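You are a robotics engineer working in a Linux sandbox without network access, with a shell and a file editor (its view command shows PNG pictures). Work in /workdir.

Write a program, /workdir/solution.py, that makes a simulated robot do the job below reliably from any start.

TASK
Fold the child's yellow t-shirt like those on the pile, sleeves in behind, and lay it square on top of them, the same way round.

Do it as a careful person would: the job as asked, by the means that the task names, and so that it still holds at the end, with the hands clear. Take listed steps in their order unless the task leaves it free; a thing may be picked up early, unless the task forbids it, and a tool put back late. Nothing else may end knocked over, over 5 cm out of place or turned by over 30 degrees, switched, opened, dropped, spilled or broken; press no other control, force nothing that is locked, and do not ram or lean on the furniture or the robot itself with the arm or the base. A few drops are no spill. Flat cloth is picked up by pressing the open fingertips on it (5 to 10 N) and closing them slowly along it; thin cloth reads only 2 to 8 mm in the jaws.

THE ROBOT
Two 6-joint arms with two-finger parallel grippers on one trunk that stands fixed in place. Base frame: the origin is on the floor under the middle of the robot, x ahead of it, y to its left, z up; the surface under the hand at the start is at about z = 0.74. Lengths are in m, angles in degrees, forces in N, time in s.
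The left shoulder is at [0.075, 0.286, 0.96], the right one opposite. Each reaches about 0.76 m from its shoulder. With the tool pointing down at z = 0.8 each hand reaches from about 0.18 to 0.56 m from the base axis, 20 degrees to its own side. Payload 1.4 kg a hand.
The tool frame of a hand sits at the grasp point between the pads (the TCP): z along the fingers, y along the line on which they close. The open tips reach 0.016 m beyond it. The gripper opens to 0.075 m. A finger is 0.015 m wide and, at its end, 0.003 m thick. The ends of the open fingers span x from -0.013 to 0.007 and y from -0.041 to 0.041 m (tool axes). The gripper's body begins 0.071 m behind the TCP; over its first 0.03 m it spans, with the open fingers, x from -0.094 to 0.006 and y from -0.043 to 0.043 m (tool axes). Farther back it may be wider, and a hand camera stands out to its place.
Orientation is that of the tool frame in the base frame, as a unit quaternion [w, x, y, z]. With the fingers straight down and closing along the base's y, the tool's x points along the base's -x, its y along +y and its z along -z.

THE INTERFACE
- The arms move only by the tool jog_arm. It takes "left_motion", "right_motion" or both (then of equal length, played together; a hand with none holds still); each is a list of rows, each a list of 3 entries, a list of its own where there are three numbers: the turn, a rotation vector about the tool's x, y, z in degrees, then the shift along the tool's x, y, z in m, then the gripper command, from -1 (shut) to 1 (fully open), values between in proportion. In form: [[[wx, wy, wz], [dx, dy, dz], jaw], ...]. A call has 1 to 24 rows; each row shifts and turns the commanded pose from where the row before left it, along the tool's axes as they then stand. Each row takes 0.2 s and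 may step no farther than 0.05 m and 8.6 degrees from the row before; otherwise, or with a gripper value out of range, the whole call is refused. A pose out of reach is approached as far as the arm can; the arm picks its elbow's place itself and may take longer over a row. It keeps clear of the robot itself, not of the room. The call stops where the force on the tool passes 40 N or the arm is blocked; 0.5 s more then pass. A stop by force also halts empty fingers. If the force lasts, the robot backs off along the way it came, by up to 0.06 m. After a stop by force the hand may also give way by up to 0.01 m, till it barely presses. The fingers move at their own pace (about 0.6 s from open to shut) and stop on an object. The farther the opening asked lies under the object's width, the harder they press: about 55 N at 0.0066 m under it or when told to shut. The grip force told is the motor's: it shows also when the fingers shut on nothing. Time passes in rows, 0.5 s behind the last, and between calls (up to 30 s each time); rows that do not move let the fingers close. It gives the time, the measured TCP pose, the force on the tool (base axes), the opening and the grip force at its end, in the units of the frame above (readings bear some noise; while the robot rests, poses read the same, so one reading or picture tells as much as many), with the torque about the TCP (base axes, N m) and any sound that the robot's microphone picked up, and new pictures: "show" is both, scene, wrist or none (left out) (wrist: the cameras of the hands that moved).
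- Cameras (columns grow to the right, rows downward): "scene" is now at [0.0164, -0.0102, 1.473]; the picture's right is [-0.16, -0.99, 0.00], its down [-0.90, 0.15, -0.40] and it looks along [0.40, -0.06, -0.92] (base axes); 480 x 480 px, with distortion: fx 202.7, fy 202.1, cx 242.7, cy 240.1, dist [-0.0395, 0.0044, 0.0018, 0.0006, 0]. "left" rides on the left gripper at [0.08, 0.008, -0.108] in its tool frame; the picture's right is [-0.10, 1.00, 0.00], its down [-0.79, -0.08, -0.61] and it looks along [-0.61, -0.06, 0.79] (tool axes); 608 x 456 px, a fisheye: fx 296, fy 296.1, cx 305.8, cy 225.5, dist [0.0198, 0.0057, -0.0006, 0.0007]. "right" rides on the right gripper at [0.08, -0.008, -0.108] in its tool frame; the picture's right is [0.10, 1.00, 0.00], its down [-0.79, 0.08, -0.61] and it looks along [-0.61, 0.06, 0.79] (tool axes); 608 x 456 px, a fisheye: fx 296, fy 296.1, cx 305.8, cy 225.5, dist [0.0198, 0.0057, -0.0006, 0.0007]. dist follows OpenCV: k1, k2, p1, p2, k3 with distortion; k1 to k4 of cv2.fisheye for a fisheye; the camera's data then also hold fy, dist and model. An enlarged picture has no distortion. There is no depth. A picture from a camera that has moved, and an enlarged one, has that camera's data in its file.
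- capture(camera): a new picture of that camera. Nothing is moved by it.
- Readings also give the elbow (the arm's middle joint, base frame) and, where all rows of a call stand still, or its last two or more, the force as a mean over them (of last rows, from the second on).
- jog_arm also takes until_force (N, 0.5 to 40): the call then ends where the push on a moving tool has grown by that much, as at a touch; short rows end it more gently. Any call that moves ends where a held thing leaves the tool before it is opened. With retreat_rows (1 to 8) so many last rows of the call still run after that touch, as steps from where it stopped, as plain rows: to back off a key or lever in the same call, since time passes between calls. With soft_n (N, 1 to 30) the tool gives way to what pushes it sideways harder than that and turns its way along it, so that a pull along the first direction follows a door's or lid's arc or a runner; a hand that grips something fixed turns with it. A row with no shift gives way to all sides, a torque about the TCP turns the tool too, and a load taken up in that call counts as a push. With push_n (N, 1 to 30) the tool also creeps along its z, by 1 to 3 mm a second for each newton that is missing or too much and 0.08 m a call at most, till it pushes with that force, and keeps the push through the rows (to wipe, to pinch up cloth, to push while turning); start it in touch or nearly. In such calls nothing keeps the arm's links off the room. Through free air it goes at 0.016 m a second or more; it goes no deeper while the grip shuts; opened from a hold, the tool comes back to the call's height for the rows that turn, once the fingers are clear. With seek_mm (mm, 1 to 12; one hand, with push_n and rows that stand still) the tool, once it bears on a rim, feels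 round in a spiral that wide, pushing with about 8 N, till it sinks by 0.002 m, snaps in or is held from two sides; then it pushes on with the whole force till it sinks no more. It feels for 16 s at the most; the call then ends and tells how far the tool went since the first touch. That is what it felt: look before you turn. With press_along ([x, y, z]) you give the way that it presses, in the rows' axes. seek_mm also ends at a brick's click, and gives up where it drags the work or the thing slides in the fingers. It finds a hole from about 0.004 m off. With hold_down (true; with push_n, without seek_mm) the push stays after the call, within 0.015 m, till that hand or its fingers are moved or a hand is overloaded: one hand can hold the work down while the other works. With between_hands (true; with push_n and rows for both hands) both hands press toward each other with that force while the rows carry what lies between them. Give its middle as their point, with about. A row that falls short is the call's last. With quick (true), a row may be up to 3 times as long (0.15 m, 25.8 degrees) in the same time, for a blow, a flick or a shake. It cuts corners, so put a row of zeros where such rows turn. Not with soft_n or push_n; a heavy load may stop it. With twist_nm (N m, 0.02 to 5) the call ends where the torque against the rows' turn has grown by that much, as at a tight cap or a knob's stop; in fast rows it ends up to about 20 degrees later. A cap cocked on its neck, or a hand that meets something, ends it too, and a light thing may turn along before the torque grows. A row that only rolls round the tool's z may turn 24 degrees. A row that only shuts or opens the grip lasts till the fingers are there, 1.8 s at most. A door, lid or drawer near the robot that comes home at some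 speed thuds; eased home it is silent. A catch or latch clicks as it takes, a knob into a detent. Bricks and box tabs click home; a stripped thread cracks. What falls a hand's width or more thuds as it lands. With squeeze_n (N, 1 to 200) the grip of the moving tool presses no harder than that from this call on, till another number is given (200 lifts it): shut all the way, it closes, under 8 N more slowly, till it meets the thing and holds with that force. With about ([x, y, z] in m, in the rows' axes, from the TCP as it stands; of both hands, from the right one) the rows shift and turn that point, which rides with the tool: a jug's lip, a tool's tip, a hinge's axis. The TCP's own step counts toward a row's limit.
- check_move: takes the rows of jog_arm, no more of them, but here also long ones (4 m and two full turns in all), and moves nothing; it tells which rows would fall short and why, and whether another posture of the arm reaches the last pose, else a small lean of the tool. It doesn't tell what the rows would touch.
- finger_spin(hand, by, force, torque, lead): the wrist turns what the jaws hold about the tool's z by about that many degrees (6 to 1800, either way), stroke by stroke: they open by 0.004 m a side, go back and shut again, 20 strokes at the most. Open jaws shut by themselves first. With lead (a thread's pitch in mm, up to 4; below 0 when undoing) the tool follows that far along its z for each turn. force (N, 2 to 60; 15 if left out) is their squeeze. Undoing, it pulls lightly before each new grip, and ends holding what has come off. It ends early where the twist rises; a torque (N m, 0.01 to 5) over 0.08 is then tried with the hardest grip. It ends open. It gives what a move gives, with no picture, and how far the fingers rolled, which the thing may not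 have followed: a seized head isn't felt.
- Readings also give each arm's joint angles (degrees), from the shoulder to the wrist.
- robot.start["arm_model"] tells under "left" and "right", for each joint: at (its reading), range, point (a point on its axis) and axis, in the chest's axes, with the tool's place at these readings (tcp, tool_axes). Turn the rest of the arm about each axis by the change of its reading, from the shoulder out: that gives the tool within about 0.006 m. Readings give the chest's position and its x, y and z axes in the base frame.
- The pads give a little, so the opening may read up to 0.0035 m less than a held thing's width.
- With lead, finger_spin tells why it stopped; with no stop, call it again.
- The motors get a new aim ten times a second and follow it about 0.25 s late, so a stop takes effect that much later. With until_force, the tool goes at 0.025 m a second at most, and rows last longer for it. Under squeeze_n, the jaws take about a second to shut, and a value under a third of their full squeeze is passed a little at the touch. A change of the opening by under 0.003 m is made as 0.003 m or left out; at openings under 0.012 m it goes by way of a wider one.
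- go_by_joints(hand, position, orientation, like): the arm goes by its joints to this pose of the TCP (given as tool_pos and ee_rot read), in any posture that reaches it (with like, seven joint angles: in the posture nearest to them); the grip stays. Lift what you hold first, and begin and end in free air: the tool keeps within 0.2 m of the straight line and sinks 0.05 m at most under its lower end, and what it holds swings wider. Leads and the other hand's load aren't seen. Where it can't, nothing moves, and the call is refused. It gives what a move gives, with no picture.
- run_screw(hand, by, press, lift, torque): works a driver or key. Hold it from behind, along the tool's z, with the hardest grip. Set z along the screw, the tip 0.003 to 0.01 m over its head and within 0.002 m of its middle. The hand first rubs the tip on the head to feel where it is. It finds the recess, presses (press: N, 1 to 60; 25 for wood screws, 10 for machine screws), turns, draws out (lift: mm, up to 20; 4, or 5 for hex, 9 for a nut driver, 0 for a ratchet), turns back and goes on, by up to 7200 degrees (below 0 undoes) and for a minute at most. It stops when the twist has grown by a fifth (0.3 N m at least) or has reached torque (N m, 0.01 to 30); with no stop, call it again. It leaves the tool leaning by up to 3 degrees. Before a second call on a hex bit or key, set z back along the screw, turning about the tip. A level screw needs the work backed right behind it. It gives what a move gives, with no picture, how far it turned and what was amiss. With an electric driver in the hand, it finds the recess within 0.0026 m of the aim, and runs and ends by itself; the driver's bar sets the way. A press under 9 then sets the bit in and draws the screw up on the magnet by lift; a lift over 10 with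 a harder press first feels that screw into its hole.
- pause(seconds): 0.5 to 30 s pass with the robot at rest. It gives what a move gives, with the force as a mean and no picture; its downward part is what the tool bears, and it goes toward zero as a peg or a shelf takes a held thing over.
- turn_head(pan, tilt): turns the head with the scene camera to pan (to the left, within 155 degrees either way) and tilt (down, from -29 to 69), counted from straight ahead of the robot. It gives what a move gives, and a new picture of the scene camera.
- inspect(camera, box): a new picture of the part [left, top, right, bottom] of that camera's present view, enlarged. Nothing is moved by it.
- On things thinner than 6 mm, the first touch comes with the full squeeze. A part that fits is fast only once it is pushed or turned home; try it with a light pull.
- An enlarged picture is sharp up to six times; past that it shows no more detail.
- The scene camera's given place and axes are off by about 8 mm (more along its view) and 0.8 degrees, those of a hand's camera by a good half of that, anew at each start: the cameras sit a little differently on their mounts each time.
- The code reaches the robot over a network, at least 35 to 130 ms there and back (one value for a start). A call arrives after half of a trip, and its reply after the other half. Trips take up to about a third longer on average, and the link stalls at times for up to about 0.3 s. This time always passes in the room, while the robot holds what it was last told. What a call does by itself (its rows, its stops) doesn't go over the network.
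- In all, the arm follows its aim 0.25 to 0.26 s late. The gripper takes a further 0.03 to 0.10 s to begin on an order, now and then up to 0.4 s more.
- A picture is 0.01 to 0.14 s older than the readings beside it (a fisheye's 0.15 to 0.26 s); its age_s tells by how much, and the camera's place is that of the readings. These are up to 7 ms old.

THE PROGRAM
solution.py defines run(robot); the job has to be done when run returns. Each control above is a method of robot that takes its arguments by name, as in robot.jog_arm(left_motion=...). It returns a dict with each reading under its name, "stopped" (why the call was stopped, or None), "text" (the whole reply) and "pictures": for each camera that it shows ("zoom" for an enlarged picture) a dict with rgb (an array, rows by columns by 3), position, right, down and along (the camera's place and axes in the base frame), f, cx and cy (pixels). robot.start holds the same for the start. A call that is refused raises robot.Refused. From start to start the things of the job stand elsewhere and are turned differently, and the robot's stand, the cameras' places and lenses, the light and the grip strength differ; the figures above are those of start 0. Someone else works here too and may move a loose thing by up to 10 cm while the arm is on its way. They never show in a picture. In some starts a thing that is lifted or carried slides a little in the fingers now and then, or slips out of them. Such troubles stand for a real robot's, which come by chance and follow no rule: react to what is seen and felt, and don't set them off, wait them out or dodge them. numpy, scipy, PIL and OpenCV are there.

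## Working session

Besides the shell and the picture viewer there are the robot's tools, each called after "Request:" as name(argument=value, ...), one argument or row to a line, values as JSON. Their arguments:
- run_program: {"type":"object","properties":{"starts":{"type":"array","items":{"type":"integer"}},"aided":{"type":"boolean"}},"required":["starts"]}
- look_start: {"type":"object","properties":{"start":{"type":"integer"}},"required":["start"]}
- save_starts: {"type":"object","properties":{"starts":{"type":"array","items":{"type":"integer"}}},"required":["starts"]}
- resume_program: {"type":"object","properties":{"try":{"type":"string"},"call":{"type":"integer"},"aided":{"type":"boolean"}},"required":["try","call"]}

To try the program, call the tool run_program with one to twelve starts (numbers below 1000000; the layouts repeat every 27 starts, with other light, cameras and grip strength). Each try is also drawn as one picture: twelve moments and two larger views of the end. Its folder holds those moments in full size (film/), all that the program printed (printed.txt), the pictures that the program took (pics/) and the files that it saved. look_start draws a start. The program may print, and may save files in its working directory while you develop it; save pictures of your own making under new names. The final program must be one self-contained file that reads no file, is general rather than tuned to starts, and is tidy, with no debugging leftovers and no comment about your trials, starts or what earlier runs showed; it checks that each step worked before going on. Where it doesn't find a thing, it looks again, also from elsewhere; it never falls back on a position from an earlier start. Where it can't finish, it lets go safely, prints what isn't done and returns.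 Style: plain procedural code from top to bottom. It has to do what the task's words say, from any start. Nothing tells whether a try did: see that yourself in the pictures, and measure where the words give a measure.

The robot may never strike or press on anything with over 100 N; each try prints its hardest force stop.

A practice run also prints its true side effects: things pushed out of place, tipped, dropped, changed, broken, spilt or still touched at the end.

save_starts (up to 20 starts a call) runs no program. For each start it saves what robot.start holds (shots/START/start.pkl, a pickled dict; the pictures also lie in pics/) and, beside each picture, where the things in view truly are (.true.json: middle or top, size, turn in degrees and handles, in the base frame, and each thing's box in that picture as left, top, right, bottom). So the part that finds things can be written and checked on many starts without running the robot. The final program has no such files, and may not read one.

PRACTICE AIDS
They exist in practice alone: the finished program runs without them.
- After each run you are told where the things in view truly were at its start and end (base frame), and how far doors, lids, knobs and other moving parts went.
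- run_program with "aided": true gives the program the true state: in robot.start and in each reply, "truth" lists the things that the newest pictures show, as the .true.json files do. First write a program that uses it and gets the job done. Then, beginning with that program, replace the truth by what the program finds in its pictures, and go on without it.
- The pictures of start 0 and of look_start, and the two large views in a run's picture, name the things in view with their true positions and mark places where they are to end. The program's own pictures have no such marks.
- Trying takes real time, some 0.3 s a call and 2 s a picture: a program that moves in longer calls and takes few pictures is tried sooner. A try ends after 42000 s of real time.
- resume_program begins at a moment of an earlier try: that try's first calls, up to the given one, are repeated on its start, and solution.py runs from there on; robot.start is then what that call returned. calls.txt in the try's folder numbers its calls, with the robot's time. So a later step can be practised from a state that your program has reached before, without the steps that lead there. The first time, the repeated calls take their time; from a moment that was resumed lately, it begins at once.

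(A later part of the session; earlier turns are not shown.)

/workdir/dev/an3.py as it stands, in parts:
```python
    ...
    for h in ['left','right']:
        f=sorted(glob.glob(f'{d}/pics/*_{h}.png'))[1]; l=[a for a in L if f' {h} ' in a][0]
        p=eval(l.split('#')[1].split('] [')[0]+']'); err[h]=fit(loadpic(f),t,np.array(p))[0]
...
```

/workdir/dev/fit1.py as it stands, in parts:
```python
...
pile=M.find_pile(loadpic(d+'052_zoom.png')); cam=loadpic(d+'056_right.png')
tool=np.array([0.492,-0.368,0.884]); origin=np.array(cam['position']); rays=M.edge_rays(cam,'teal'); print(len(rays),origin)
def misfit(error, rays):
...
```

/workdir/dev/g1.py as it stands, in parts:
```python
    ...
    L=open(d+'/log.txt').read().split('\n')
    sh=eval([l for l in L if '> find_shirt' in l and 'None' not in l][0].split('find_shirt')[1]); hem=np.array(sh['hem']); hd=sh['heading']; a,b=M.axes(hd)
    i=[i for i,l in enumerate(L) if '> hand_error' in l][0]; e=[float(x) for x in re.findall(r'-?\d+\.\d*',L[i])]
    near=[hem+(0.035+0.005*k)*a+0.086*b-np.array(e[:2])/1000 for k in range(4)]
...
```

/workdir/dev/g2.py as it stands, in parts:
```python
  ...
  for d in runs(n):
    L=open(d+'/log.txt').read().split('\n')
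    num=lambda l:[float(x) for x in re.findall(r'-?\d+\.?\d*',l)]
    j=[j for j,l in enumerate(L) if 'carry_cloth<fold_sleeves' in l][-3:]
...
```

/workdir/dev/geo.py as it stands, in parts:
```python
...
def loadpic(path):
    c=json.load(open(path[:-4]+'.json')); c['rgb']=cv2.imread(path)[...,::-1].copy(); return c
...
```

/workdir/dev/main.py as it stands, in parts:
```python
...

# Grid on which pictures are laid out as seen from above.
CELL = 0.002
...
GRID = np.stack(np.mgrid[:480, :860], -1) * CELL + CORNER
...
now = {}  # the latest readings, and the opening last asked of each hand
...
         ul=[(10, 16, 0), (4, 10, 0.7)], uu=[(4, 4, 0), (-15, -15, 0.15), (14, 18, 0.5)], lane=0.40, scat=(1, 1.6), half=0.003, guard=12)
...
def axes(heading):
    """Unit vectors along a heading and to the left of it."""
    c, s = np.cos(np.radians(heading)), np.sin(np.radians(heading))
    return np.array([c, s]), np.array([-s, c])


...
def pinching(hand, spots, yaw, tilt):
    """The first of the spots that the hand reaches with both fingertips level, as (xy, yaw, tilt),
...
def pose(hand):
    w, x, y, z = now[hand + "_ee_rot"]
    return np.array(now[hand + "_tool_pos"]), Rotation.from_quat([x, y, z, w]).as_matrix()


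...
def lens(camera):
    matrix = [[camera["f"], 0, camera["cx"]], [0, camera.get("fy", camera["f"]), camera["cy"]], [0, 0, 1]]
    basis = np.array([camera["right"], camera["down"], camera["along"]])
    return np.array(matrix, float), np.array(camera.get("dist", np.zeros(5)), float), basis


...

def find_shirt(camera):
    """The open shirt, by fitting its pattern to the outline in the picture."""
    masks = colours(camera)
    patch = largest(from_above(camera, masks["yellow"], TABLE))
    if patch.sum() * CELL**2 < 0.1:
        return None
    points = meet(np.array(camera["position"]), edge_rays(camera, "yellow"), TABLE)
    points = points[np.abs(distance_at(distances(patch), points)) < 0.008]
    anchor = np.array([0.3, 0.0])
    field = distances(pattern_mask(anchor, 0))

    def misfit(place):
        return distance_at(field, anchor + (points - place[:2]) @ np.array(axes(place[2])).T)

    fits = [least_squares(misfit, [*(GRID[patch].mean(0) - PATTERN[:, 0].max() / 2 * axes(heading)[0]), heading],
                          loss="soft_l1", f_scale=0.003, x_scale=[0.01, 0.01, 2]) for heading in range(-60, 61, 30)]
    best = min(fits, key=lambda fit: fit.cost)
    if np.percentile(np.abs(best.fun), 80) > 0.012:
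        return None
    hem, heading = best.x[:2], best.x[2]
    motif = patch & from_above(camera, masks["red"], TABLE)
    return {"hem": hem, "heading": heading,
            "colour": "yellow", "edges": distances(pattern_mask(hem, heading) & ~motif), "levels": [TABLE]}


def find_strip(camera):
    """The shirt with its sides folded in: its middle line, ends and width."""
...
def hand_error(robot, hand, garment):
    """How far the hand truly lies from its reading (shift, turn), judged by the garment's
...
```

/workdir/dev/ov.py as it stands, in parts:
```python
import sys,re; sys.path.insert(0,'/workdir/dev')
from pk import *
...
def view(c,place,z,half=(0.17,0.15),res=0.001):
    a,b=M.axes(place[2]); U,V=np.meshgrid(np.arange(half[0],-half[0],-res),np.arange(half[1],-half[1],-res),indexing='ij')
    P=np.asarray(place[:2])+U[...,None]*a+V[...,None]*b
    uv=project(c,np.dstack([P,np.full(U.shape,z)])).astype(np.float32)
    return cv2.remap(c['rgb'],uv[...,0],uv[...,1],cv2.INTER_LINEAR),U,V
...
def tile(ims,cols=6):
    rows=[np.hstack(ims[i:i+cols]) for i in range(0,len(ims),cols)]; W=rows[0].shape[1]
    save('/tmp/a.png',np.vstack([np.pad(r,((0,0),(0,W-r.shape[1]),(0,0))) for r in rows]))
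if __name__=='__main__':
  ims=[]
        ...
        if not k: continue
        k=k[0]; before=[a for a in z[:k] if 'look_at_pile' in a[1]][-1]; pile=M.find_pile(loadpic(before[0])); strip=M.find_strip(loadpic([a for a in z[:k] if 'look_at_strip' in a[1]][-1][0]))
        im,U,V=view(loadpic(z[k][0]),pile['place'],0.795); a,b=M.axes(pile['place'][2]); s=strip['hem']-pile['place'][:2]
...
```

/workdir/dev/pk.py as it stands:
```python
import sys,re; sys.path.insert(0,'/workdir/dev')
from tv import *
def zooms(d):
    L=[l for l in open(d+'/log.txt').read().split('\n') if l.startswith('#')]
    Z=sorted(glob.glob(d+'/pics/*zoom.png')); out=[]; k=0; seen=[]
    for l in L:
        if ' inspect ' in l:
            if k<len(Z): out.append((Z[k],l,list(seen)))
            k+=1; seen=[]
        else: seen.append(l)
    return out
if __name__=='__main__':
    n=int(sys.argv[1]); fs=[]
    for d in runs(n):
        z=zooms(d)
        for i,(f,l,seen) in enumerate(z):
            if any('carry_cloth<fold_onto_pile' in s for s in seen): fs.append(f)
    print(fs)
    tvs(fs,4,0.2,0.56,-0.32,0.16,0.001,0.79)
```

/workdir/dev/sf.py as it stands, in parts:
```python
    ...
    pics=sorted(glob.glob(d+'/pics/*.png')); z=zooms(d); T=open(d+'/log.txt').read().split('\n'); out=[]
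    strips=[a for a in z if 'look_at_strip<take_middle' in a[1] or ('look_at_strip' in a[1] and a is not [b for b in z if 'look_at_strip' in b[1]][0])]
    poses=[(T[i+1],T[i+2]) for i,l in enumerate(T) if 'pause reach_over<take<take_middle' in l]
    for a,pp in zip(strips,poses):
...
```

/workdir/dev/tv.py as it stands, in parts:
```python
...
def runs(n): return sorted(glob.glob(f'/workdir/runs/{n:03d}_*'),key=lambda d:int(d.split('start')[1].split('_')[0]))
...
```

View /tmp/a.png

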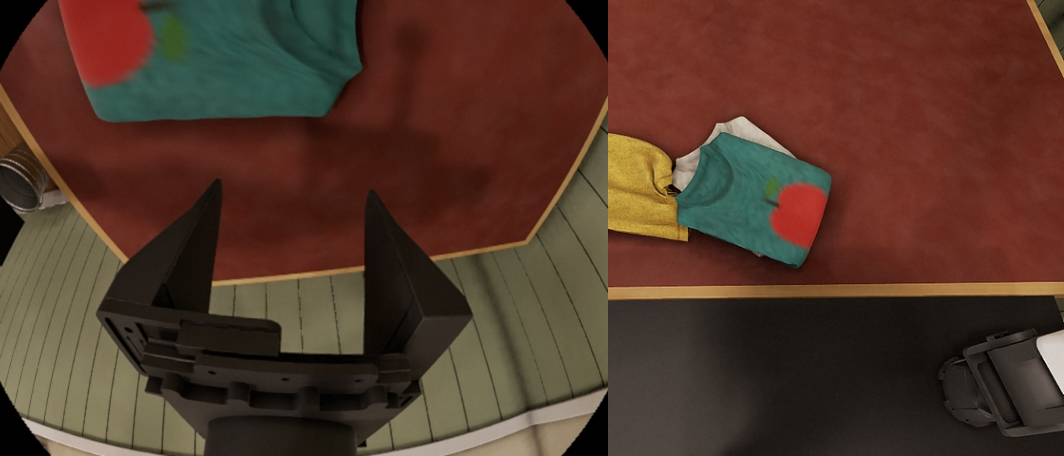

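```bash
cd /workdir; cat > dev/g4.py <<'E'
import sys,re; sys.path.insert(0,'/workdir/dev')
from ov import *
fs=[];lab=[]
for n in range(30,44):
  for d in runs(n):
    s=int(d.split('start')[1])
    if s%27 not in map(int,sys.argv[1:]) or not os.path.exists(d+'/log.txt'): continue
    try:
        L=open(d+'/log.txt').read().split('\n')
        sh=eval([l for l in L if '> find_shirt' in l and 'None' not in l][0].split('find_shirt')[1]); hem=np.array(sh['hem']); hd=sh['heading']; a,b=M.axes(hd)
        i=[i for i,l in enumerate(L) if '> hand_error' in l][0]; e=[float(x) for x in re.findall(r'-?\d+\.\d*',L[i])]
        xy,yaw,tilt=M.pinching('right',[hem+(0.035+0.005*k)*a+0.086*b-np.array(e[:2])/1000 for k in range(4)],hd,0)
        f=[z for z in zooms(d) if 'look_at_strip' in z[1] or 'search<run' in z[1]][0][0]
    except Exception as x: print(d,x); continue
    c=loadpic(f); im,U,V=view(c,(0.39,0.2,0),0.748,(0.14,0.27),0.0015)
    cv2.putText(im,f"{n} {s} sw{yaw-hd:+.0f} t{tilt} y{xy[1]:.2f}",(3,14),0,0.5,(0,255,255),1); fs.append(im)
tile(fs,5)
E
python3 dev/g4.py 19 23 14 10
```

```text
Traceback (most recent call last):
  File "/workdir/dev/g4.py", line 7, in <module>
    if s%27 not in map(int,sys.argv[1:]) or not os.path.exists(d+'/log.txt'): continue
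                                                ^^
NameError: name 'os' is not defined. Did you mean: 'fs'? Or did you forget to import 'os'?
```

View /tmp/a.png

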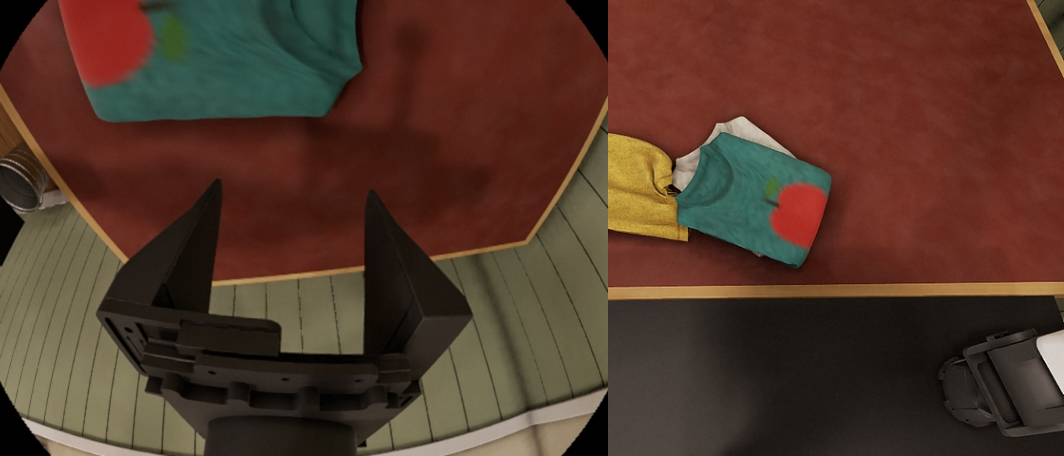

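```bash
cd /workdir; sed -i '1s/import sys,re/import sys,re,os/' dev/g4.py; python3 dev/g4.py 19 23 14 10 | cut -c1-100
```

```text
/workdir/runs/030_start280 operands could not be broadcast together with shapes (2,) (0,) 
/workdir/runs/030_start289 list index out of range
/workdir/runs/030_start293 list index out of range
/workdir/runs/033_start550 list index out of range
/workdir/runs/033_start559 list index out of range
/workdir/runs/033_start563 list index out of range
/workdir/runs/034_start10 list index out of range
/workdir/runs/035_start424 list index out of range
/workdir/runs/035_start428 list index out of range
```

View /tmp/a.png

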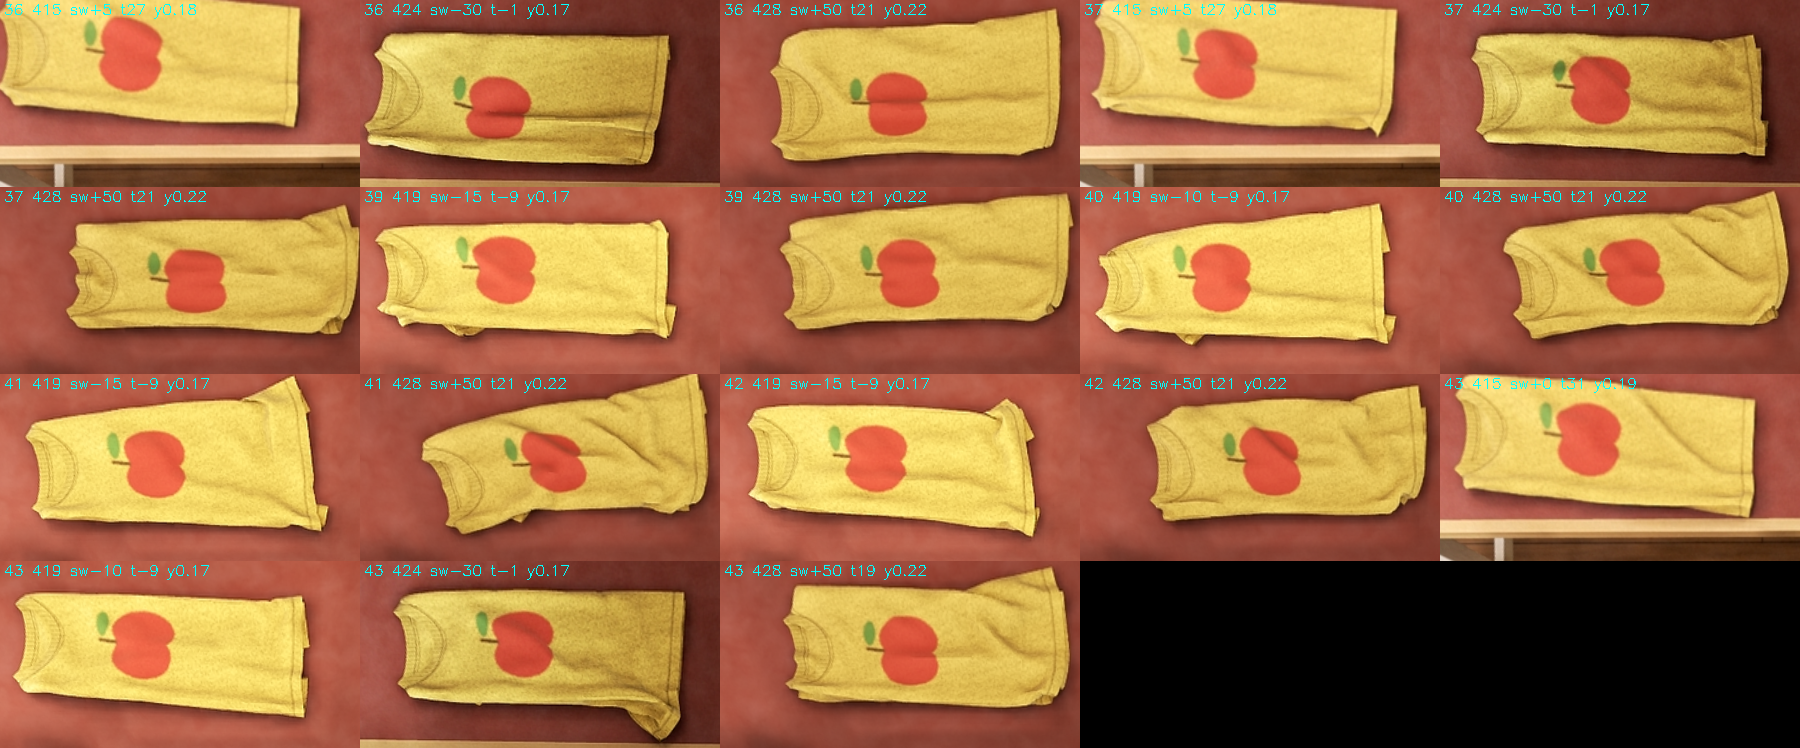

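```bash
cd /workdir; cat > dev/g5.py <<'E'
import sys,re,os; sys.path.insert(0,'/workdir/dev')
from ov import *
from scipy.spatial.transform import Rotation
def fproj(c,P):
    K,D,B=M.lens(c); X=(P-np.array(c['position']))@B.T
    return cv2.fisheye.projectPoints(X.reshape(-1,1,3),np.zeros(3),np.zeros(3),K,D[:4])[0].reshape(-1,2)
def grips(d):
    L=open(d+'/log.txt').read().split('\n'); i=[i for i,l in enumerate(L) if 'pause reach_over<take<take_middle' in l][-1]
    out={}
    z=zooms(d); strip=M.find_strip(loadpic([a for a in z if 'look_at_strip<take_middle' in a[1] or 'search<look_at_strip' in a[1]][-1][0]))
    k=int(os.path.basename([a for a in z if 'search<look_at_strip' in a[1]][-1][0])[:3])
    for j,h in ((1,'left'),(2,'right')):
        n=[float(x) for x in re.findall(r'-?\d+\.?\d*',L[i+j])]; p=np.array(n[:3]); q=n[-4:]
        f=[f for f in sorted(glob.glob(d+f'/pics/*_{h}.png')) if int(os.path.basename(f)[:3])>k][0]
        out[h]=(p,q,loadpic(f))
    return strip,out,L[i:]
if __name__=='__main__':
  ims=[]
  for d in runs(int(sys.argv[1])):
    if d[-3:] not in sys.argv[2:]: continue
    strip,G,L=grips(d)
    for h,(p,q,c) in G.items():
        M.now.update({h+'_tool_pos':p,h+'_ee_rot':q})
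        class R:
            def capture(s,camera): return {'pictures':{camera:c}}
        M.hand_error(R(),h,strip); e=M.now['fit'][1]; T=Rotation.from_rotvec(e[3:])
        P=M.GRID[np.abs(strip['edges'])<0.0012]; P=np.c_[P,np.full(len(P),0.745)]
        uv=fproj(c,T.inv().apply(P-p-e[:3])+p); im=c['rgb'].copy()
        for u,v in uv:
            if 0<=u<608 and 0<=v<456: im[int(v),int(u)]=(0,255,255)
        Rm=M.pose(h)[1]; tips=fproj(c,p+np.array([[-.003,.025,.016],[-.003,-.025,.016]])@Rm.T)
        for u,v in tips: cv2.circle(im,(int(u),int(v)),2,(0,255,0),-1)
        cv2.putText(im,f"{d[-3:]} {h} {(e[:3]*1000).round()} {np.degrees(e[3:]).round(1)}",(3,14),0,0.5,(0,255,255),1); ims.append(im)
    print(d[-3:],*[re.sub(r'\s+',' ',l)[:95] for l in L[7:16] if l.startswith('     ')],sep='\n   ')
  tile(ims,2 if len(ims)<6 else 3)
E
python3 dev/g5.py 43 408 421 428
```

```text
408
    l p=[0.47 0.268 0.77 ] e=[-3. -4. 2.] rot=[-1. 1. -0.] F=[-1.1, -0.3, 0.6] w=50.0
    r p=[0.317 0.269 0.769] e=[-1. 1. 4.] rot=[0. 0. 0.] F=[0.1, -1.3, 2.4] w=50.0
    l p=[0.464 0.267 0.758] e=[ -6. -1. -12.] rot=[-1. 2. 0.] F=[-2.0, 1.0, 9.6] w=6.3
    r p=[0.332 0.283 0.766] e=[15. 14. -2.] rot=[ 4. -4. -1.] F=[2.0, -1.6, 8.0] w=3.2
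    l p=[0.402 0.016 0.848] e=[ 4. 3. -12.] rot=[ 0. -4. -2.] F=[-3.3, 1.0, -0.3] w=3.5
    r p=[0.301 0. 0.852] e=[-6. -9. -3.] rot=[-4. 4. 0.] F=[0.4, 1.2, -1.0] w=3.2
421
    l p=[0.456 0.244 0.769] e=[-2. -2. 2.] rot=[-1. 0. 0.] F=[-0.6, 0.3, 0.5] w=50.2
    r p=[0.306 0.239 0.771] e=[-1. 3. 4.] rot=[0. 0. 0.] F=[-0.2, -1.4, 4.2] w=50.0
    l p=[0.448 0.243 0.758] e=[ -8. -1. -11.] rot=[-0. 2. 0.] F=[-1.5, 1.5, 9.5] w=5.9
    r p=[0.315 0.249 0.77 ] e=[ 9. 10. -1.] rot=[ 3. -2. -0.] F=[2.6, -1.3, 7.9] w=3.2
    l p=[0.429 0.001 0.857] e=[ 6. 0. -6.] rot=[-0. -4. -2.] F=[-2.7, 2.4, 0.0] w=3.1
    r p=[ 0.325 -0.028 0.851] e=[-7. -8. -4.] rot=[-3. 3. -1.] F=[0.4, 1.9, 0.0] w=3.2
428
    l p=[0.464 0.192 0.769] e=[-2. -0. 2.] rot=[ 0. 1. -0.] F=[-0.4, -0.3, 2.1] w=49.8
    r p=[0.303 0.21 0.774] e=[-3. 1. 6.] rot=[-0. 0. 1.] F=[-1.7, -1.5, 13.3] w=49.8
    l p=[0.457 0.188 0.759] e=[ -8. -4. -10.] rot=[-1. 2. 0.] F=[-0.3, -0.4, 8.7] w=7.0
    r p=[0.311 0.216 0.774] e=[9. 6. 1.] rot=[ 2. -2. -0.] F=[-0.1, -2.5, 9.1] w=3.2
    l p=[ 0.446 -0.06 0.861] e=[ 5. -3. -6.] rot=[-0. -4. -2.] F=[-2.6, 2.1, 0.0] w=3.3
    r p=[ 0.338 -0.06 0.845] e=[-5. -6. -9.] rot=[-2. 2. -1.] F=[1.7, 0.8, -0.8] w=3.0
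```

View /tmp/a.png

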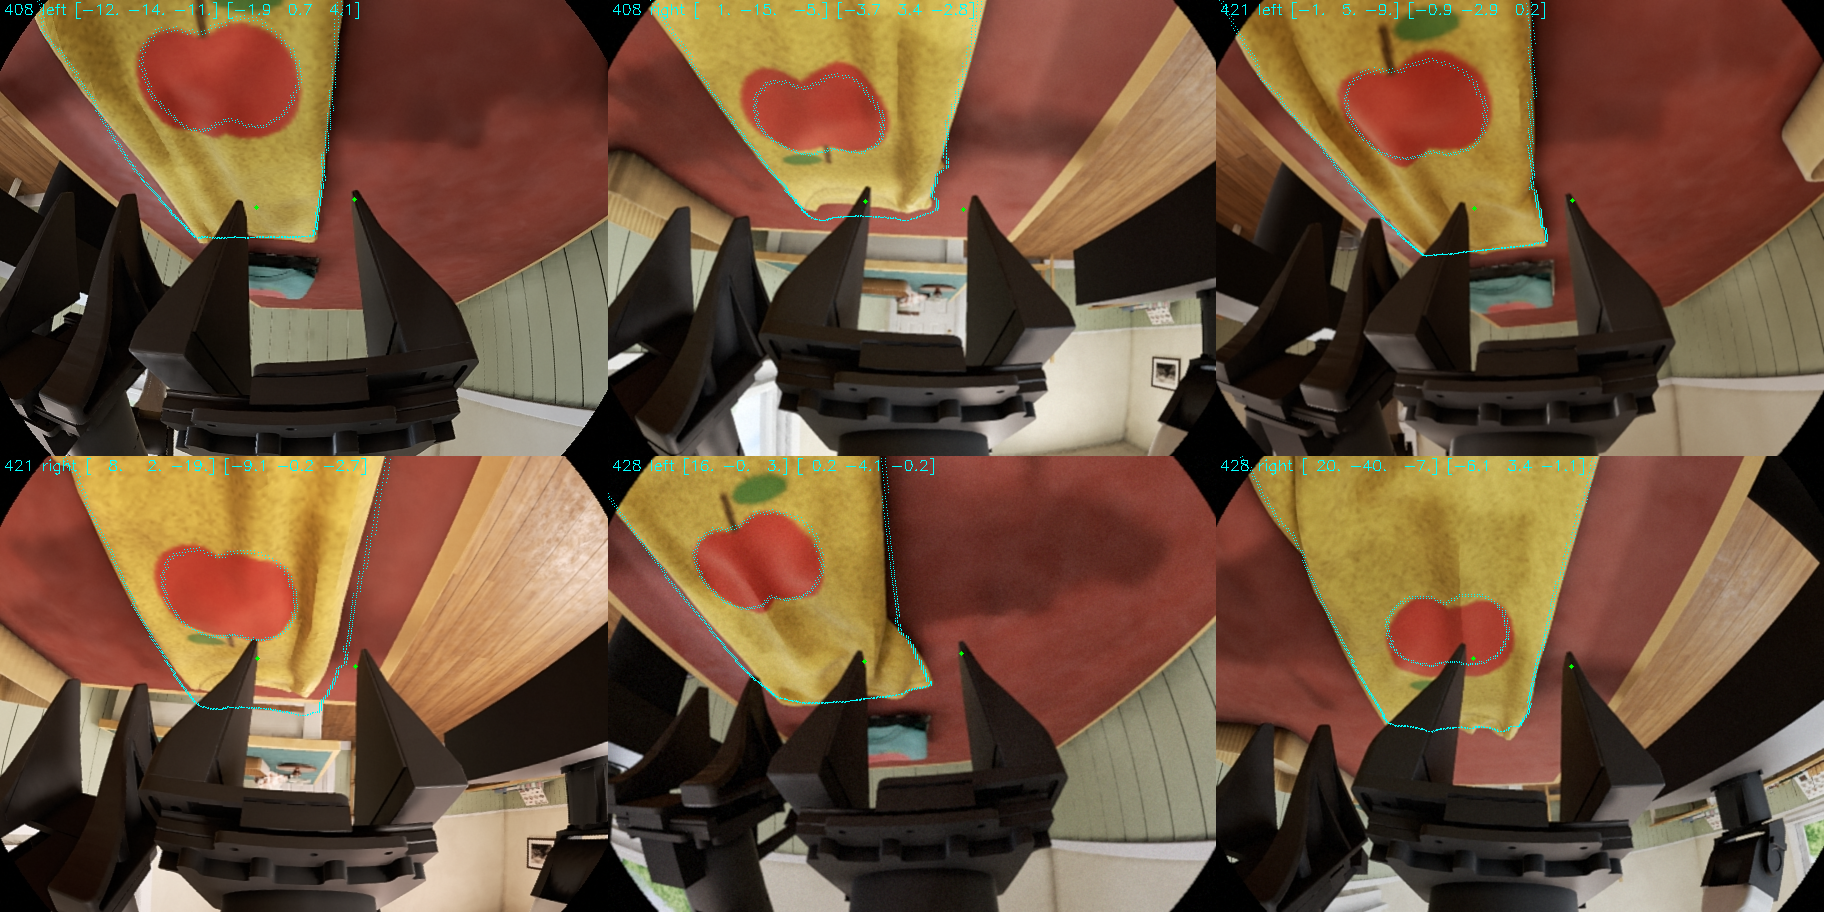

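```bash
cd /workdir; wc -l dev/main.py; cat dev/main.py | sed -n 1,420p
```

```text
996 dev/main.py
"""Fold the yellow t-shirt like those on the pile and lay it on top of them.

1. The shirt is lifted along one side-fold line and laid down crosswise with a
   reversal, which puts both sleeves behind and leaves a strip, face up.
2. The pile stands beyond the left arm's reach, so it is slid in line with the
   strip, its collar end just below the strip's hem.
3. The strip is taken at its middle and drawn low over its own hem onto the
   pile, which halves it with the collar on top.
4. The pile is slid back to where it stood.

Headings are in degrees from the base's x; a garment's heading runs from its hem
to its collar. A place on the table is a pair (xy, heading).
"""
import cv2
import numpy as np
from scipy.ndimage import gaussian_filter, map_coordinates
from scipy.optimize import least_squares
from scipy.spatial.transform import Rotation

HANDS = ("left", "right")
SIDE = {"left": 1, "right": -1}
UP = np.array([0.0, 0.0, 1.0])
TIP = np.array([-0.003, 0.0, 0.016])  # middle of the fingertips, tool frame
EYE = np.array([0.08, 0.0, -0.108])   # the hand's camera, tool frame
BODY = np.array([[x, y, -0.071] for x in (-0.094, 0.006) for y in (-0.043, 0.043)])
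FULL = 0.075                          # widest opening
TABLE = 0.742                         # height of cloth lying flat
PILE_TOP = 0.782
STAND = 0.2                           # a low hand keeps ahead of this x, clear of the robot's stand
GYRATION = 0.089                      # radius at which the table's friction holds the pile
LANE = 85.0                           # heading of the strip
BOTH_LAYERS = 0.0027                  # least opening with front and back in the jaws
EMPTY = 0.0008

# Half of the shirt's pattern: distance from the hem, distance from the middle.
PATTERN = np.array([[0, .1665], [.257, .1665], [.249, .203], [.343, .259], [.408, .150],
                    [.438, .068], [.452, .054], [.440, .035], [.436, 0]])

# Grid on which pictures are laid out as seen from above.
CELL = 0.002
CORNER = np.array([0.05, -0.86])
GRID = np.stack(np.mgrid[:480, :860], -1) * CELL + CORNER

# Places of the pile (x, y, heading) over which its pushes are planned.
PLACES = np.stack(np.mgrid[0.27:0.63:0.006, -0.70:0.0:0.015, -55:135:5], -1)
PLACE_STEP = PLACES[1, 1, 1] - PLACES[0, 0, 0]
SPOTS = GRID[:350:5, :500:5]  # where the fingers may touch it
HOPELESS = 30.0  # a cost, counted in pushes

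now = {}  # the latest readings, and the opening last asked of each hand
T = dict(vn=0.086, vf=0.090, uf=0.39, more=-0.011, back=0.204, hrev=0.165, lead=0.03, top=0.36, gap=0.065, inside=0.008, w=0.05,
         h=0.10, h1=0.09, bias=0.02, short=0.045, gain=(0.7, 0.8), side=0.006, hend=0.028, level=1.0, push=8, tilt=25, hover=0.007, apart=0.008, rel=0.025, w2=0.05, narrow=0.028,
         ul=[(10, 16, 0), (4, 10, 0.7)], uu=[(4, 4, 0), (-15, -15, 0.15), (14, 18, 0.5)], lane=0.40, scat=(1, 1.6), half=0.003, guard=12)


class Unfinished(Exception):
    """A step of the job could not be done."""


# ---------------------------------------------------------------- geometry

def axes(heading):
    """Unit vectors along a heading and to the left of it."""
    c, s = np.cos(np.radians(heading)), np.sin(np.radians(heading))
    return np.array([c, s]), np.array([-s, c])


def bearing(vector):
    return np.degrees(np.arctan2(vector[1], vector[0]))


def wrap(angle, period=360):
    return (angle + period / 2) % period - period / 2


def at(xy, z):
    return np.array([xy[0], xy[1], z])


def tipped(tilt, toward):
    """Rotation that leans downward fingers by tilt toward a heading."""
    return Rotation.from_rotvec(-np.radians(tilt) * at(axes(toward)[1], 0)).as_matrix()


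def swung(yaw):
    return Rotation.from_euler("z", yaw, degrees=True).as_matrix()


def aim(yaw, tilt=0, toward=None):
    """Fingers down, closing across yaw, then leaned (toward yaw unless told)."""
    return tipped(tilt, yaw if toward is None else toward) @ swung(yaw) @ np.diag([-1.0, 1.0, -1.0])


def shoulder(hand):
    return np.array([0.06, 0.3 * SIDE[hand], 0.96])


def in_reach(hand, position, turn, most_roll=114):
    """Whether the arm gets to each position with room left in every joint, clear of table and stand."""
    eye, fingers = position + turn @ EYE, turn[:, 2]
    clear = eye[..., 2] > np.where(eye[..., 0] < STAND, 0.876, TABLE + 0.032)
    clear &= position[..., 2] + (BODY @ turn[2]).min() > TABLE + 0.016
    upper, fore, cuff = 0.264, 0.252, 0.074
    x, y, z = np.moveaxis(position + turn @ [-0.044, 0, -0.166] - shoulder(hand), -1, 0)
    r = np.hypot(x, y)
    out, across = np.stack([x / r, y / r, 0 * r], -1), np.stack([-y / r, x / r, 0 * r], -1)
    pitch = np.arctan2(out @ fingers, -fingers[2])
    r, z = r - 0.02 - cuff * np.sin(pitch), z + cuff * np.cos(pitch)
    span = np.clip(np.hypot(r, z), 0.15, 0.503)
    lift = np.arctan2(r, z) - np.arccos((upper**2 + span**2 - fore**2) / (2 * upper * span))
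    elbow = np.pi + 0.24 - np.arccos((upper**2 + fore**2 - span**2) / (2 * upper * fore))
    unrolled = -np.cos(pitch)[..., None] * out - np.sin(pitch)[..., None] * UP
    roll = np.arctan2(unrolled @ turn[:, 1], unrolled @ turn[:, 0])
    joints = np.stack([lift, elbow, np.pi - pitch - lift - elbow, np.arcsin(across @ fingers), roll], -1)
    return clear & (span == np.hypot(r, z)) & np.all(np.abs(np.degrees(joints)) < [112, 171, 84, 84, most_roll], -1)


def reaching(hand, position, turn, opening, toward=None, most=75):
    """The pose, its fingers leaned as little as the arm needs to get there, and as nearly
    toward a heading as that allows. Where no lean helps, the arm will go as far as it can."""
    outward = bearing(position - shoulder(hand))
    aside = 0 if toward is None else wrap(toward - outward)
    for share, limit in ((1, 30), (0.7, 30), (0.4, 30), (0, most))[3 * (toward is None):]:
        for tilt in sorted(range(-20, limit), key=abs):
            leaned = tipped(tilt, outward + share * aside) @ turn
            if in_reach(hand, position, leaned):
                return position, leaned, opening
    return position, turn, opening


def pinching(hand, spots, yaw, tilt):
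    """The first of the spots that the hand reaches with both fingertips level, as (xy, yaw, tilt),
    its fingers as nearly as asked. Leaned farther, the camera would touch the table."""
    options = [(swing, lean) for swing in range(-30, 71, 5) for lean in range(-15, 44, 2)]
    options.sort(key=lambda option: 0.7 * abs(option[0]) + abs(option[1] - tilt))
    for xy in spots:
        for swing, lean in options:
            turn = aim(yaw + swing, lean)
            if in_reach(hand, at(xy, TABLE) - turn @ TIP, turn):
                return xy, yaw + swing, lean
    raise Unfinished(f"the {hand} arm can't reach the cloth at {np.round(spots[0], 2)}")


def tips_at(hand, point, turn, opening, **limits):
    """Like reaching, with the middle of the fingertips at the point."""
    turn = reaching(hand, point - turn @ TIP, turn, opening, **limits)[1]
    return point - turn @ TIP, turn, opening


# ---------------------------------------------------------------- moving

def pose(hand):
    w, x, y, z = now[hand + "_ee_rot"]
    return np.array(now[hand + "_tool_pos"]), Rotation.from_quat([x, y, z, w]).as_matrix()


def jog(robot, rows, **options):
    """Play rows for one or both hands. False if they were stopped or fell short."""
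    count = len(next(iter(rows.values())))
    for first in range(0, count, 24):
        part = {hand + "_motion": rows[hand][first:first + 24] for hand in rows}
        now.update(robot.jog_arm(**part, **options))
        for hand in rows:
            now[hand + "_asked"] = (part[hand + "_motion"][-1][2] + 1) * FULL / 2
        if now["stopped"] or "out of reach" in now["text"]:
            return False
    return True


def row(opening, turn=(0, 0, 0), shift=(0, 0, 0)):
    return [[float(a) for a in turn], [float(a) for a in shift], float(2 * opening / FULL - 1)]


def fingertips(hand):
    position, turn = pose(hand)
    return position + turn @ TIP


def rows_through(keys, step, start=None):
    """Rows that go straight from key to key, each {hand: (position, turn, opening)}."""
    last = {hand: start[hand][:2] if start else pose(hand) for hand in keys[0]}
    rows = {hand: [] for hand in keys[0]}
    for key in keys:
        turns = {hand: Rotation.from_matrix(last[hand][1].T @ key[hand][1]) for hand in rows}
        count = 1 + int(max(max(np.linalg.norm(key[hand][0] - last[hand][0]) / step,
                                np.degrees(turns[hand].magnitude()) / 8) for hand in rows))
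        for hand in rows:
            position, turn = last[hand]
            bit = turns[hand].as_rotvec() / count
            for _ in range(count):
                rows[hand].append(row(key[hand][2], np.degrees(bit), turn.T @ (key[hand][0] - position) / count))
                turn = turn @ Rotation.from_rotvec(bit).as_matrix()
            last[hand] = key[hand][:2]
    return rows


def try_move(robot, *keys, step=0.045, **options):
    """Go through the keys, and on to the next one where a row falls short. True if it arrived."""
    for _ in range(4):
        ran = jog(robot, rows_through(keys, step), **options)
        if now["stopped"]:
            return False
        gaps = [max(np.linalg.norm(pose(hand)[0] - key[hand][0]) for hand in key) for key in keys]
        if ran or gaps[-1] < 0.02:
            return gaps[-1] < 0.05
        keys = keys[min(int(np.argmin(gaps)) + 1, len(keys) - 1):]
    return False


def move(robot, *keys, **options):
    if not try_move(robot, *keys, **options):
        raise Unfinished(f"a move ended short ({now['stopped'] or 'no way there'})")


def set_jaws(robot, hands, opening):
    jog(robot, {hand: [row(opening)] * 2 for hand in hands})


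def reach_over(robot, above):
    """From where the hands are parked, by way of a high pose with the wrists unrolled."""
    halfway = {}
    for hand, (position, _, opening) in above.items():
        outward = (position - shoulder(hand))[:2]
        halfway[hand] = reaching(hand, at(position[:2] - 0.4 * outward + [0.1, 0], 0.95), aim(bearing(outward)), opening)
    move(robot, halfway, above, step=0.049)
    now.update(robot.pause(seconds=0.5))


def stand_aside(robot):
    """Raise both hands and park them out of the scene camera's view of the table."""
    raised, parked = {}, {}
    for hand in HANDS:
        side, opening = SIDE[hand], now[hand + "_asked"]
        parked[hand] = np.array([0.15, 0.60 * side, 1.0]), aim(70 * side), opening
        position = pose(hand)[0]
        if np.linalg.norm(position - parked[hand][0]) > 0.15:
            xy = np.clip(position[:2] + [0, 0.1 * side], [0.3, -0.58], [0.45, 0.58])
            raised[hand] = reaching(hand, at(xy, 0.95), aim(bearing(xy - shoulder(hand)[:2])), opening)
        else:
            raised[hand] = parked[hand]
    if not try_move(robot, raised, parked, step=0.049):
        for hand, (position, turn, _) in parked.items():
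            orientation = np.roll(Rotation.from_matrix(turn).as_quat(), 1)
            now.update(robot.go_by_joints(hand=hand, position=position.tolist(), orientation=orientation.tolist()))


# ---------------------------------------------------------------- seeing

def lens(camera):
    matrix = [[camera["f"], 0, camera["cx"]], [0, camera.get("fy", camera["f"]), camera["cy"]], [0, 0, 1]]
    basis = np.array([camera["right"], camera["down"], camera["along"]])
    return np.array(matrix, float), np.array(camera.get("dist", np.zeros(5)), float), basis


def pixels_of(camera, points):
    """Where points lie in a scene picture, its slight distortion aside."""
    matrix, _, basis = lens(camera)
    seen = (points - camera["position"]) @ basis.T @ matrix.T
    return seen[..., :2] / np.maximum(seen[..., 2:], 1e-6)


def rays_of(camera, pixels):
    matrix, dist, basis = lens(camera)
    undistort = cv2.fisheye.undistortPoints if camera.get("model") == "fisheye" else cv2.undistortPoints
    flat = undistort(pixels.astype(float).reshape(-1, 1, 2), matrix, dist).reshape(-1, 2)
    rays = np.c_[flat, np.ones(len(flat))] @ basis
    return rays / np.linalg.norm(rays, axis=1, keepdims=True)


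def meet(origin, rays, z):
    """Where rays meet the level z."""
    return origin[:2] + rays[:, :2] * ((z - origin[2]) / np.minimum(rays[:, 2:], -1e-3))


def colours(camera):
    """Masks of the picture, by hues taken against that of the red table top."""
    level = np.log(cv2.GaussianBlur(camera["rgb"], (0, 0), 0.8) + 4.0)
    green, blue = level[..., 1] - level[..., 0], level[..., 2] - level[..., 1]
    lit = level.max(-1) > np.log(35)
    table = lit & (green > -1.0) & (green < -0.48) & (blue > -0.36)
    if table.sum() > 2000:
        green, blue = green - np.median(green[table]), blue - np.median(blue[table])
    else:
        green, blue = green + 0.66, blue + 0.2
    yellow = lit & (green > 0.27) & (green < 0.75)
    yellow &= cv2.dilate((yellow & (blue < 0.6 * green - 0.62)).astype(np.uint8), np.ones((3, 3))) > 0  # not wood
    teal = lit & (green > 0.9) & (blue > -0.05)
    either = cv2.morphologyEx((yellow | teal).astype(np.uint8), cv2.MORPH_CLOSE, np.ones((7, 7))) > 0
    return {"yellow": yellow, "teal": teal, "either": either, "red": lit & (green < 0.2) & (blue > -0.25)}


def from_above(camera, mask, z):
    """The mask laid on the grid, as if all it shows were at the level z."""
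    pixels = pixels_of(camera, np.dstack([GRID, np.full(GRID.shape[:2], z)])).astype(np.float32)
    return cv2.remap(mask.astype(np.float32), pixels, None, cv2.INTER_LINEAR) > 0.5


def largest(mask, hull=False):
    """The largest patch of a mask, without thin strays and with its holes filled."""
    solid = cv2.morphologyEx(mask.astype(np.uint8), cv2.MORPH_OPEN, np.ones((3, 3)))
    outlines = cv2.findContours(solid, cv2.RETR_EXTERNAL, cv2.CHAIN_APPROX_NONE)[0]
    patch = np.zeros_like(solid)
    if outlines:
        outline = max(outlines, key=cv2.contourArea)
        cv2.drawContours(patch, [cv2.convexHull(outline) if hull else outline], 0, 1, -1)
    return patch > 0


def distances(mask):
    """Distance of each grid cell from the mask's edge, below zero inside."""
    inside, outside = (cv2.distanceTransform(m.astype(np.uint8), cv2.DIST_L2, 0) for m in (mask, ~mask))
    return np.where(mask, 0.5 - inside, outside - 0.5) * CELL


def distance_at(field, xy):
    return map_coordinates(field, np.moveaxis((xy - CORNER) / CELL, -1, 0), order=1, mode="nearest")


def edge_rays(camera, colour):
    """Rays through the edges of a colour. On the shirt, which fingers may hide, only those next to red."""
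    masks = colours(camera)
    cloth = cv2.morphologyEx(masks[colour].astype(np.uint8), cv2.MORPH_OPEN, np.ones((5, 5)))
    _, labels, patches, _ = cv2.connectedComponentsWithStats(cloth)
    areas = np.r_[0, patches[1:, cv2.CC_STAT_AREA]]
    cloth = (areas > 0.2 * areas.max())[labels].astype(np.uint8)
    rim = cloth > cv2.erode(cloth, np.ones((3, 3)))
    if colour == "yellow":
        rim &= cv2.dilate(masks["red"].astype(np.uint8), np.ones((7, 7))) > 0
    pixels = np.argwhere(rim)[:, ::-1]
    if len(pixels) < 100:
        return np.zeros((0, 3))
    rays = rays_of(camera, pixels[::1 + len(pixels) // 700])
    return rays[rays[:, 2] < -0.25]


def pattern_mask(hem, heading):
    outline = hem + np.vstack([PATTERN, PATTERN[-2::-1] * [1, -1]]) @ np.array(axes(heading))
    cells = np.round((outline - CORNER)[:, ::-1] / CELL * 16).astype(np.int32)
    return cv2.fillPoly(np.zeros(GRID.shape[:2], np.uint8), [cells], 1, shift=4) > 0


def find_shirt(camera):
    """The open shirt, by fitting its pattern to the outline in the picture."""
    masks = colours(camera)
    patch = largest(from_above(camera, masks["yellow"], TABLE))
    if patch.sum() * CELL**2 < 0.1:
        return None
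    points = meet(np.array(camera["position"]), edge_rays(camera, "yellow"), TABLE)
    points = points[np.abs(distance_at(distances(patch), points)) < 0.008]
    anchor = np.array([0.3, 0.0])
    field = distances(pattern_mask(anchor, 0))

    def misfit(place):
        return distance_at(field, anchor + (points - place[:2]) @ np.array(axes(place[2])).T)

    fits = [least_squares(misfit, [*(GRID[patch].mean(0) - PATTERN[:, 0].max() / 2 * axes(heading)[0]), heading],
                          loss="soft_l1", f_scale=0.003, x_scale=[0.01, 0.01, 2]) for heading in range(-60, 61, 30)]
    best = min(fits, key=lambda fit: fit.cost)
    if np.percentile(np.abs(best.fun), 80) > 0.012:
        return None
    hem, heading = best.x[:2], best.x[2]
    motif = patch & from_above(camera, masks["red"], TABLE)
    return {"hem": hem, "heading": heading,
            "colour": "yellow", "edges": distances(pattern_mask(hem, heading) & ~motif), "levels": [TABLE]}


def find_strip(camera):
    """The shirt with its sides folded in: its middle line, ends and width."""
    masks, top = colours(camera), TABLE + 0.006
    cloth = largest(from_above(camera, masks["yellow"], top)).astype(np.uint8)
    patch = largest(cv2.morphologyEx(cloth, cv2.MORPH_CLOSE, np.ones((1, 41))))  # the motif may reach an edge
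    points = GRID[patch]
    if len(points) * CELL**2 < 0.05:
        return None
    middle = points.mean(0)
    heading = LANE + wrap(bearing(np.linalg.svd(points - middle, full_matrices=False)[2][0]) - LANE, 180)
    along, across = np.array(axes(heading)) @ (points - middle).T
    stations = np.linspace(along.min() + 0.03, along.max() - 0.06, 9)
    sides = np.array([np.percentile(across[np.abs(along - s) < 0.01], [1, 99]) for s in stations])
    slope, offset = np.polyfit(stations, sides.mean(1), 1)
    middle, heading = middle + offset * axes(heading)[1], heading + np.degrees(slope)
    along = (points - middle) @ axes(heading)[0]
    hem, length = middle + np.percentile(along, 1) * axes(heading)[0], np.ptp(np.percentile(along, [1, 99.9]))
    if length > 0.5:
        return None
    motif = patch & from_above(camera, masks["red"], top)
    return {"hem": hem, "heading": heading, "length": length, "widths": np.ptp(sides, axis=1),
            "points": points, "colour": "yellow", "edges": distances(patch & ~motif), "levels": [TABLE, top]}


def footprint(camera, colour, top):
    """Place and size of a folded shirt. The red motif lies at its folded end."""
    masks = colours(camera)
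    labels, table = cv2.connectedComponents(masks[colour].astype(np.uint8))[1], largest(masks["red"], hull=True)
    mask = labels == 1 + np.bincount(labels[table], minlength=2)[1:].argmax()

    def cloth_at(z):  # without the table's wooden rim, which is narrow
        seen = from_above(camera, mask, z)
        broad = cv2.morphologyEx(seen.astype(np.uint8), cv2.MORPH_OPEN, np.ones((21, 21))) > 0
        return seen & (broad | from_above(camera, table, z))

    cloth = cloth_at(top)
    patch = largest(cloth, hull=True) & largest(cloth_at(top - 0.014), hull=True)
    points = GRID[patch]
    if len(points) * CELL**2 < 0.03:
        return None
    dx, dy = np.gradient(cv2.GaussianBlur(patch.astype(float), (0, 0), 3))
    square = np.angle(np.sum((dx + 1j * dy)**4), deg=True) / 4
    to_collar = bearing(GRID[patch & cloth].mean(0) - points.mean(0))
    heading = wrap(to_collar + wrap(square - to_collar, 90))
    frame = np.array(axes(heading))
    low, high = np.percentile(points @ frame.T, [0.5, 99.5], axis=0)
    length, width = high - low + 0.021  # the rounded edges lie outside the flat top
    if length > 0.3 or width > 0.27:
        return None
    return {"place": np.r_[(low + high) / 2 @ frame, heading], "length": length, "width": width,
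            "colour": colour, "edges": distances(cloth_at(top - 0.008)), "levels": [top - 0.008]}


def find_pile(camera):
```

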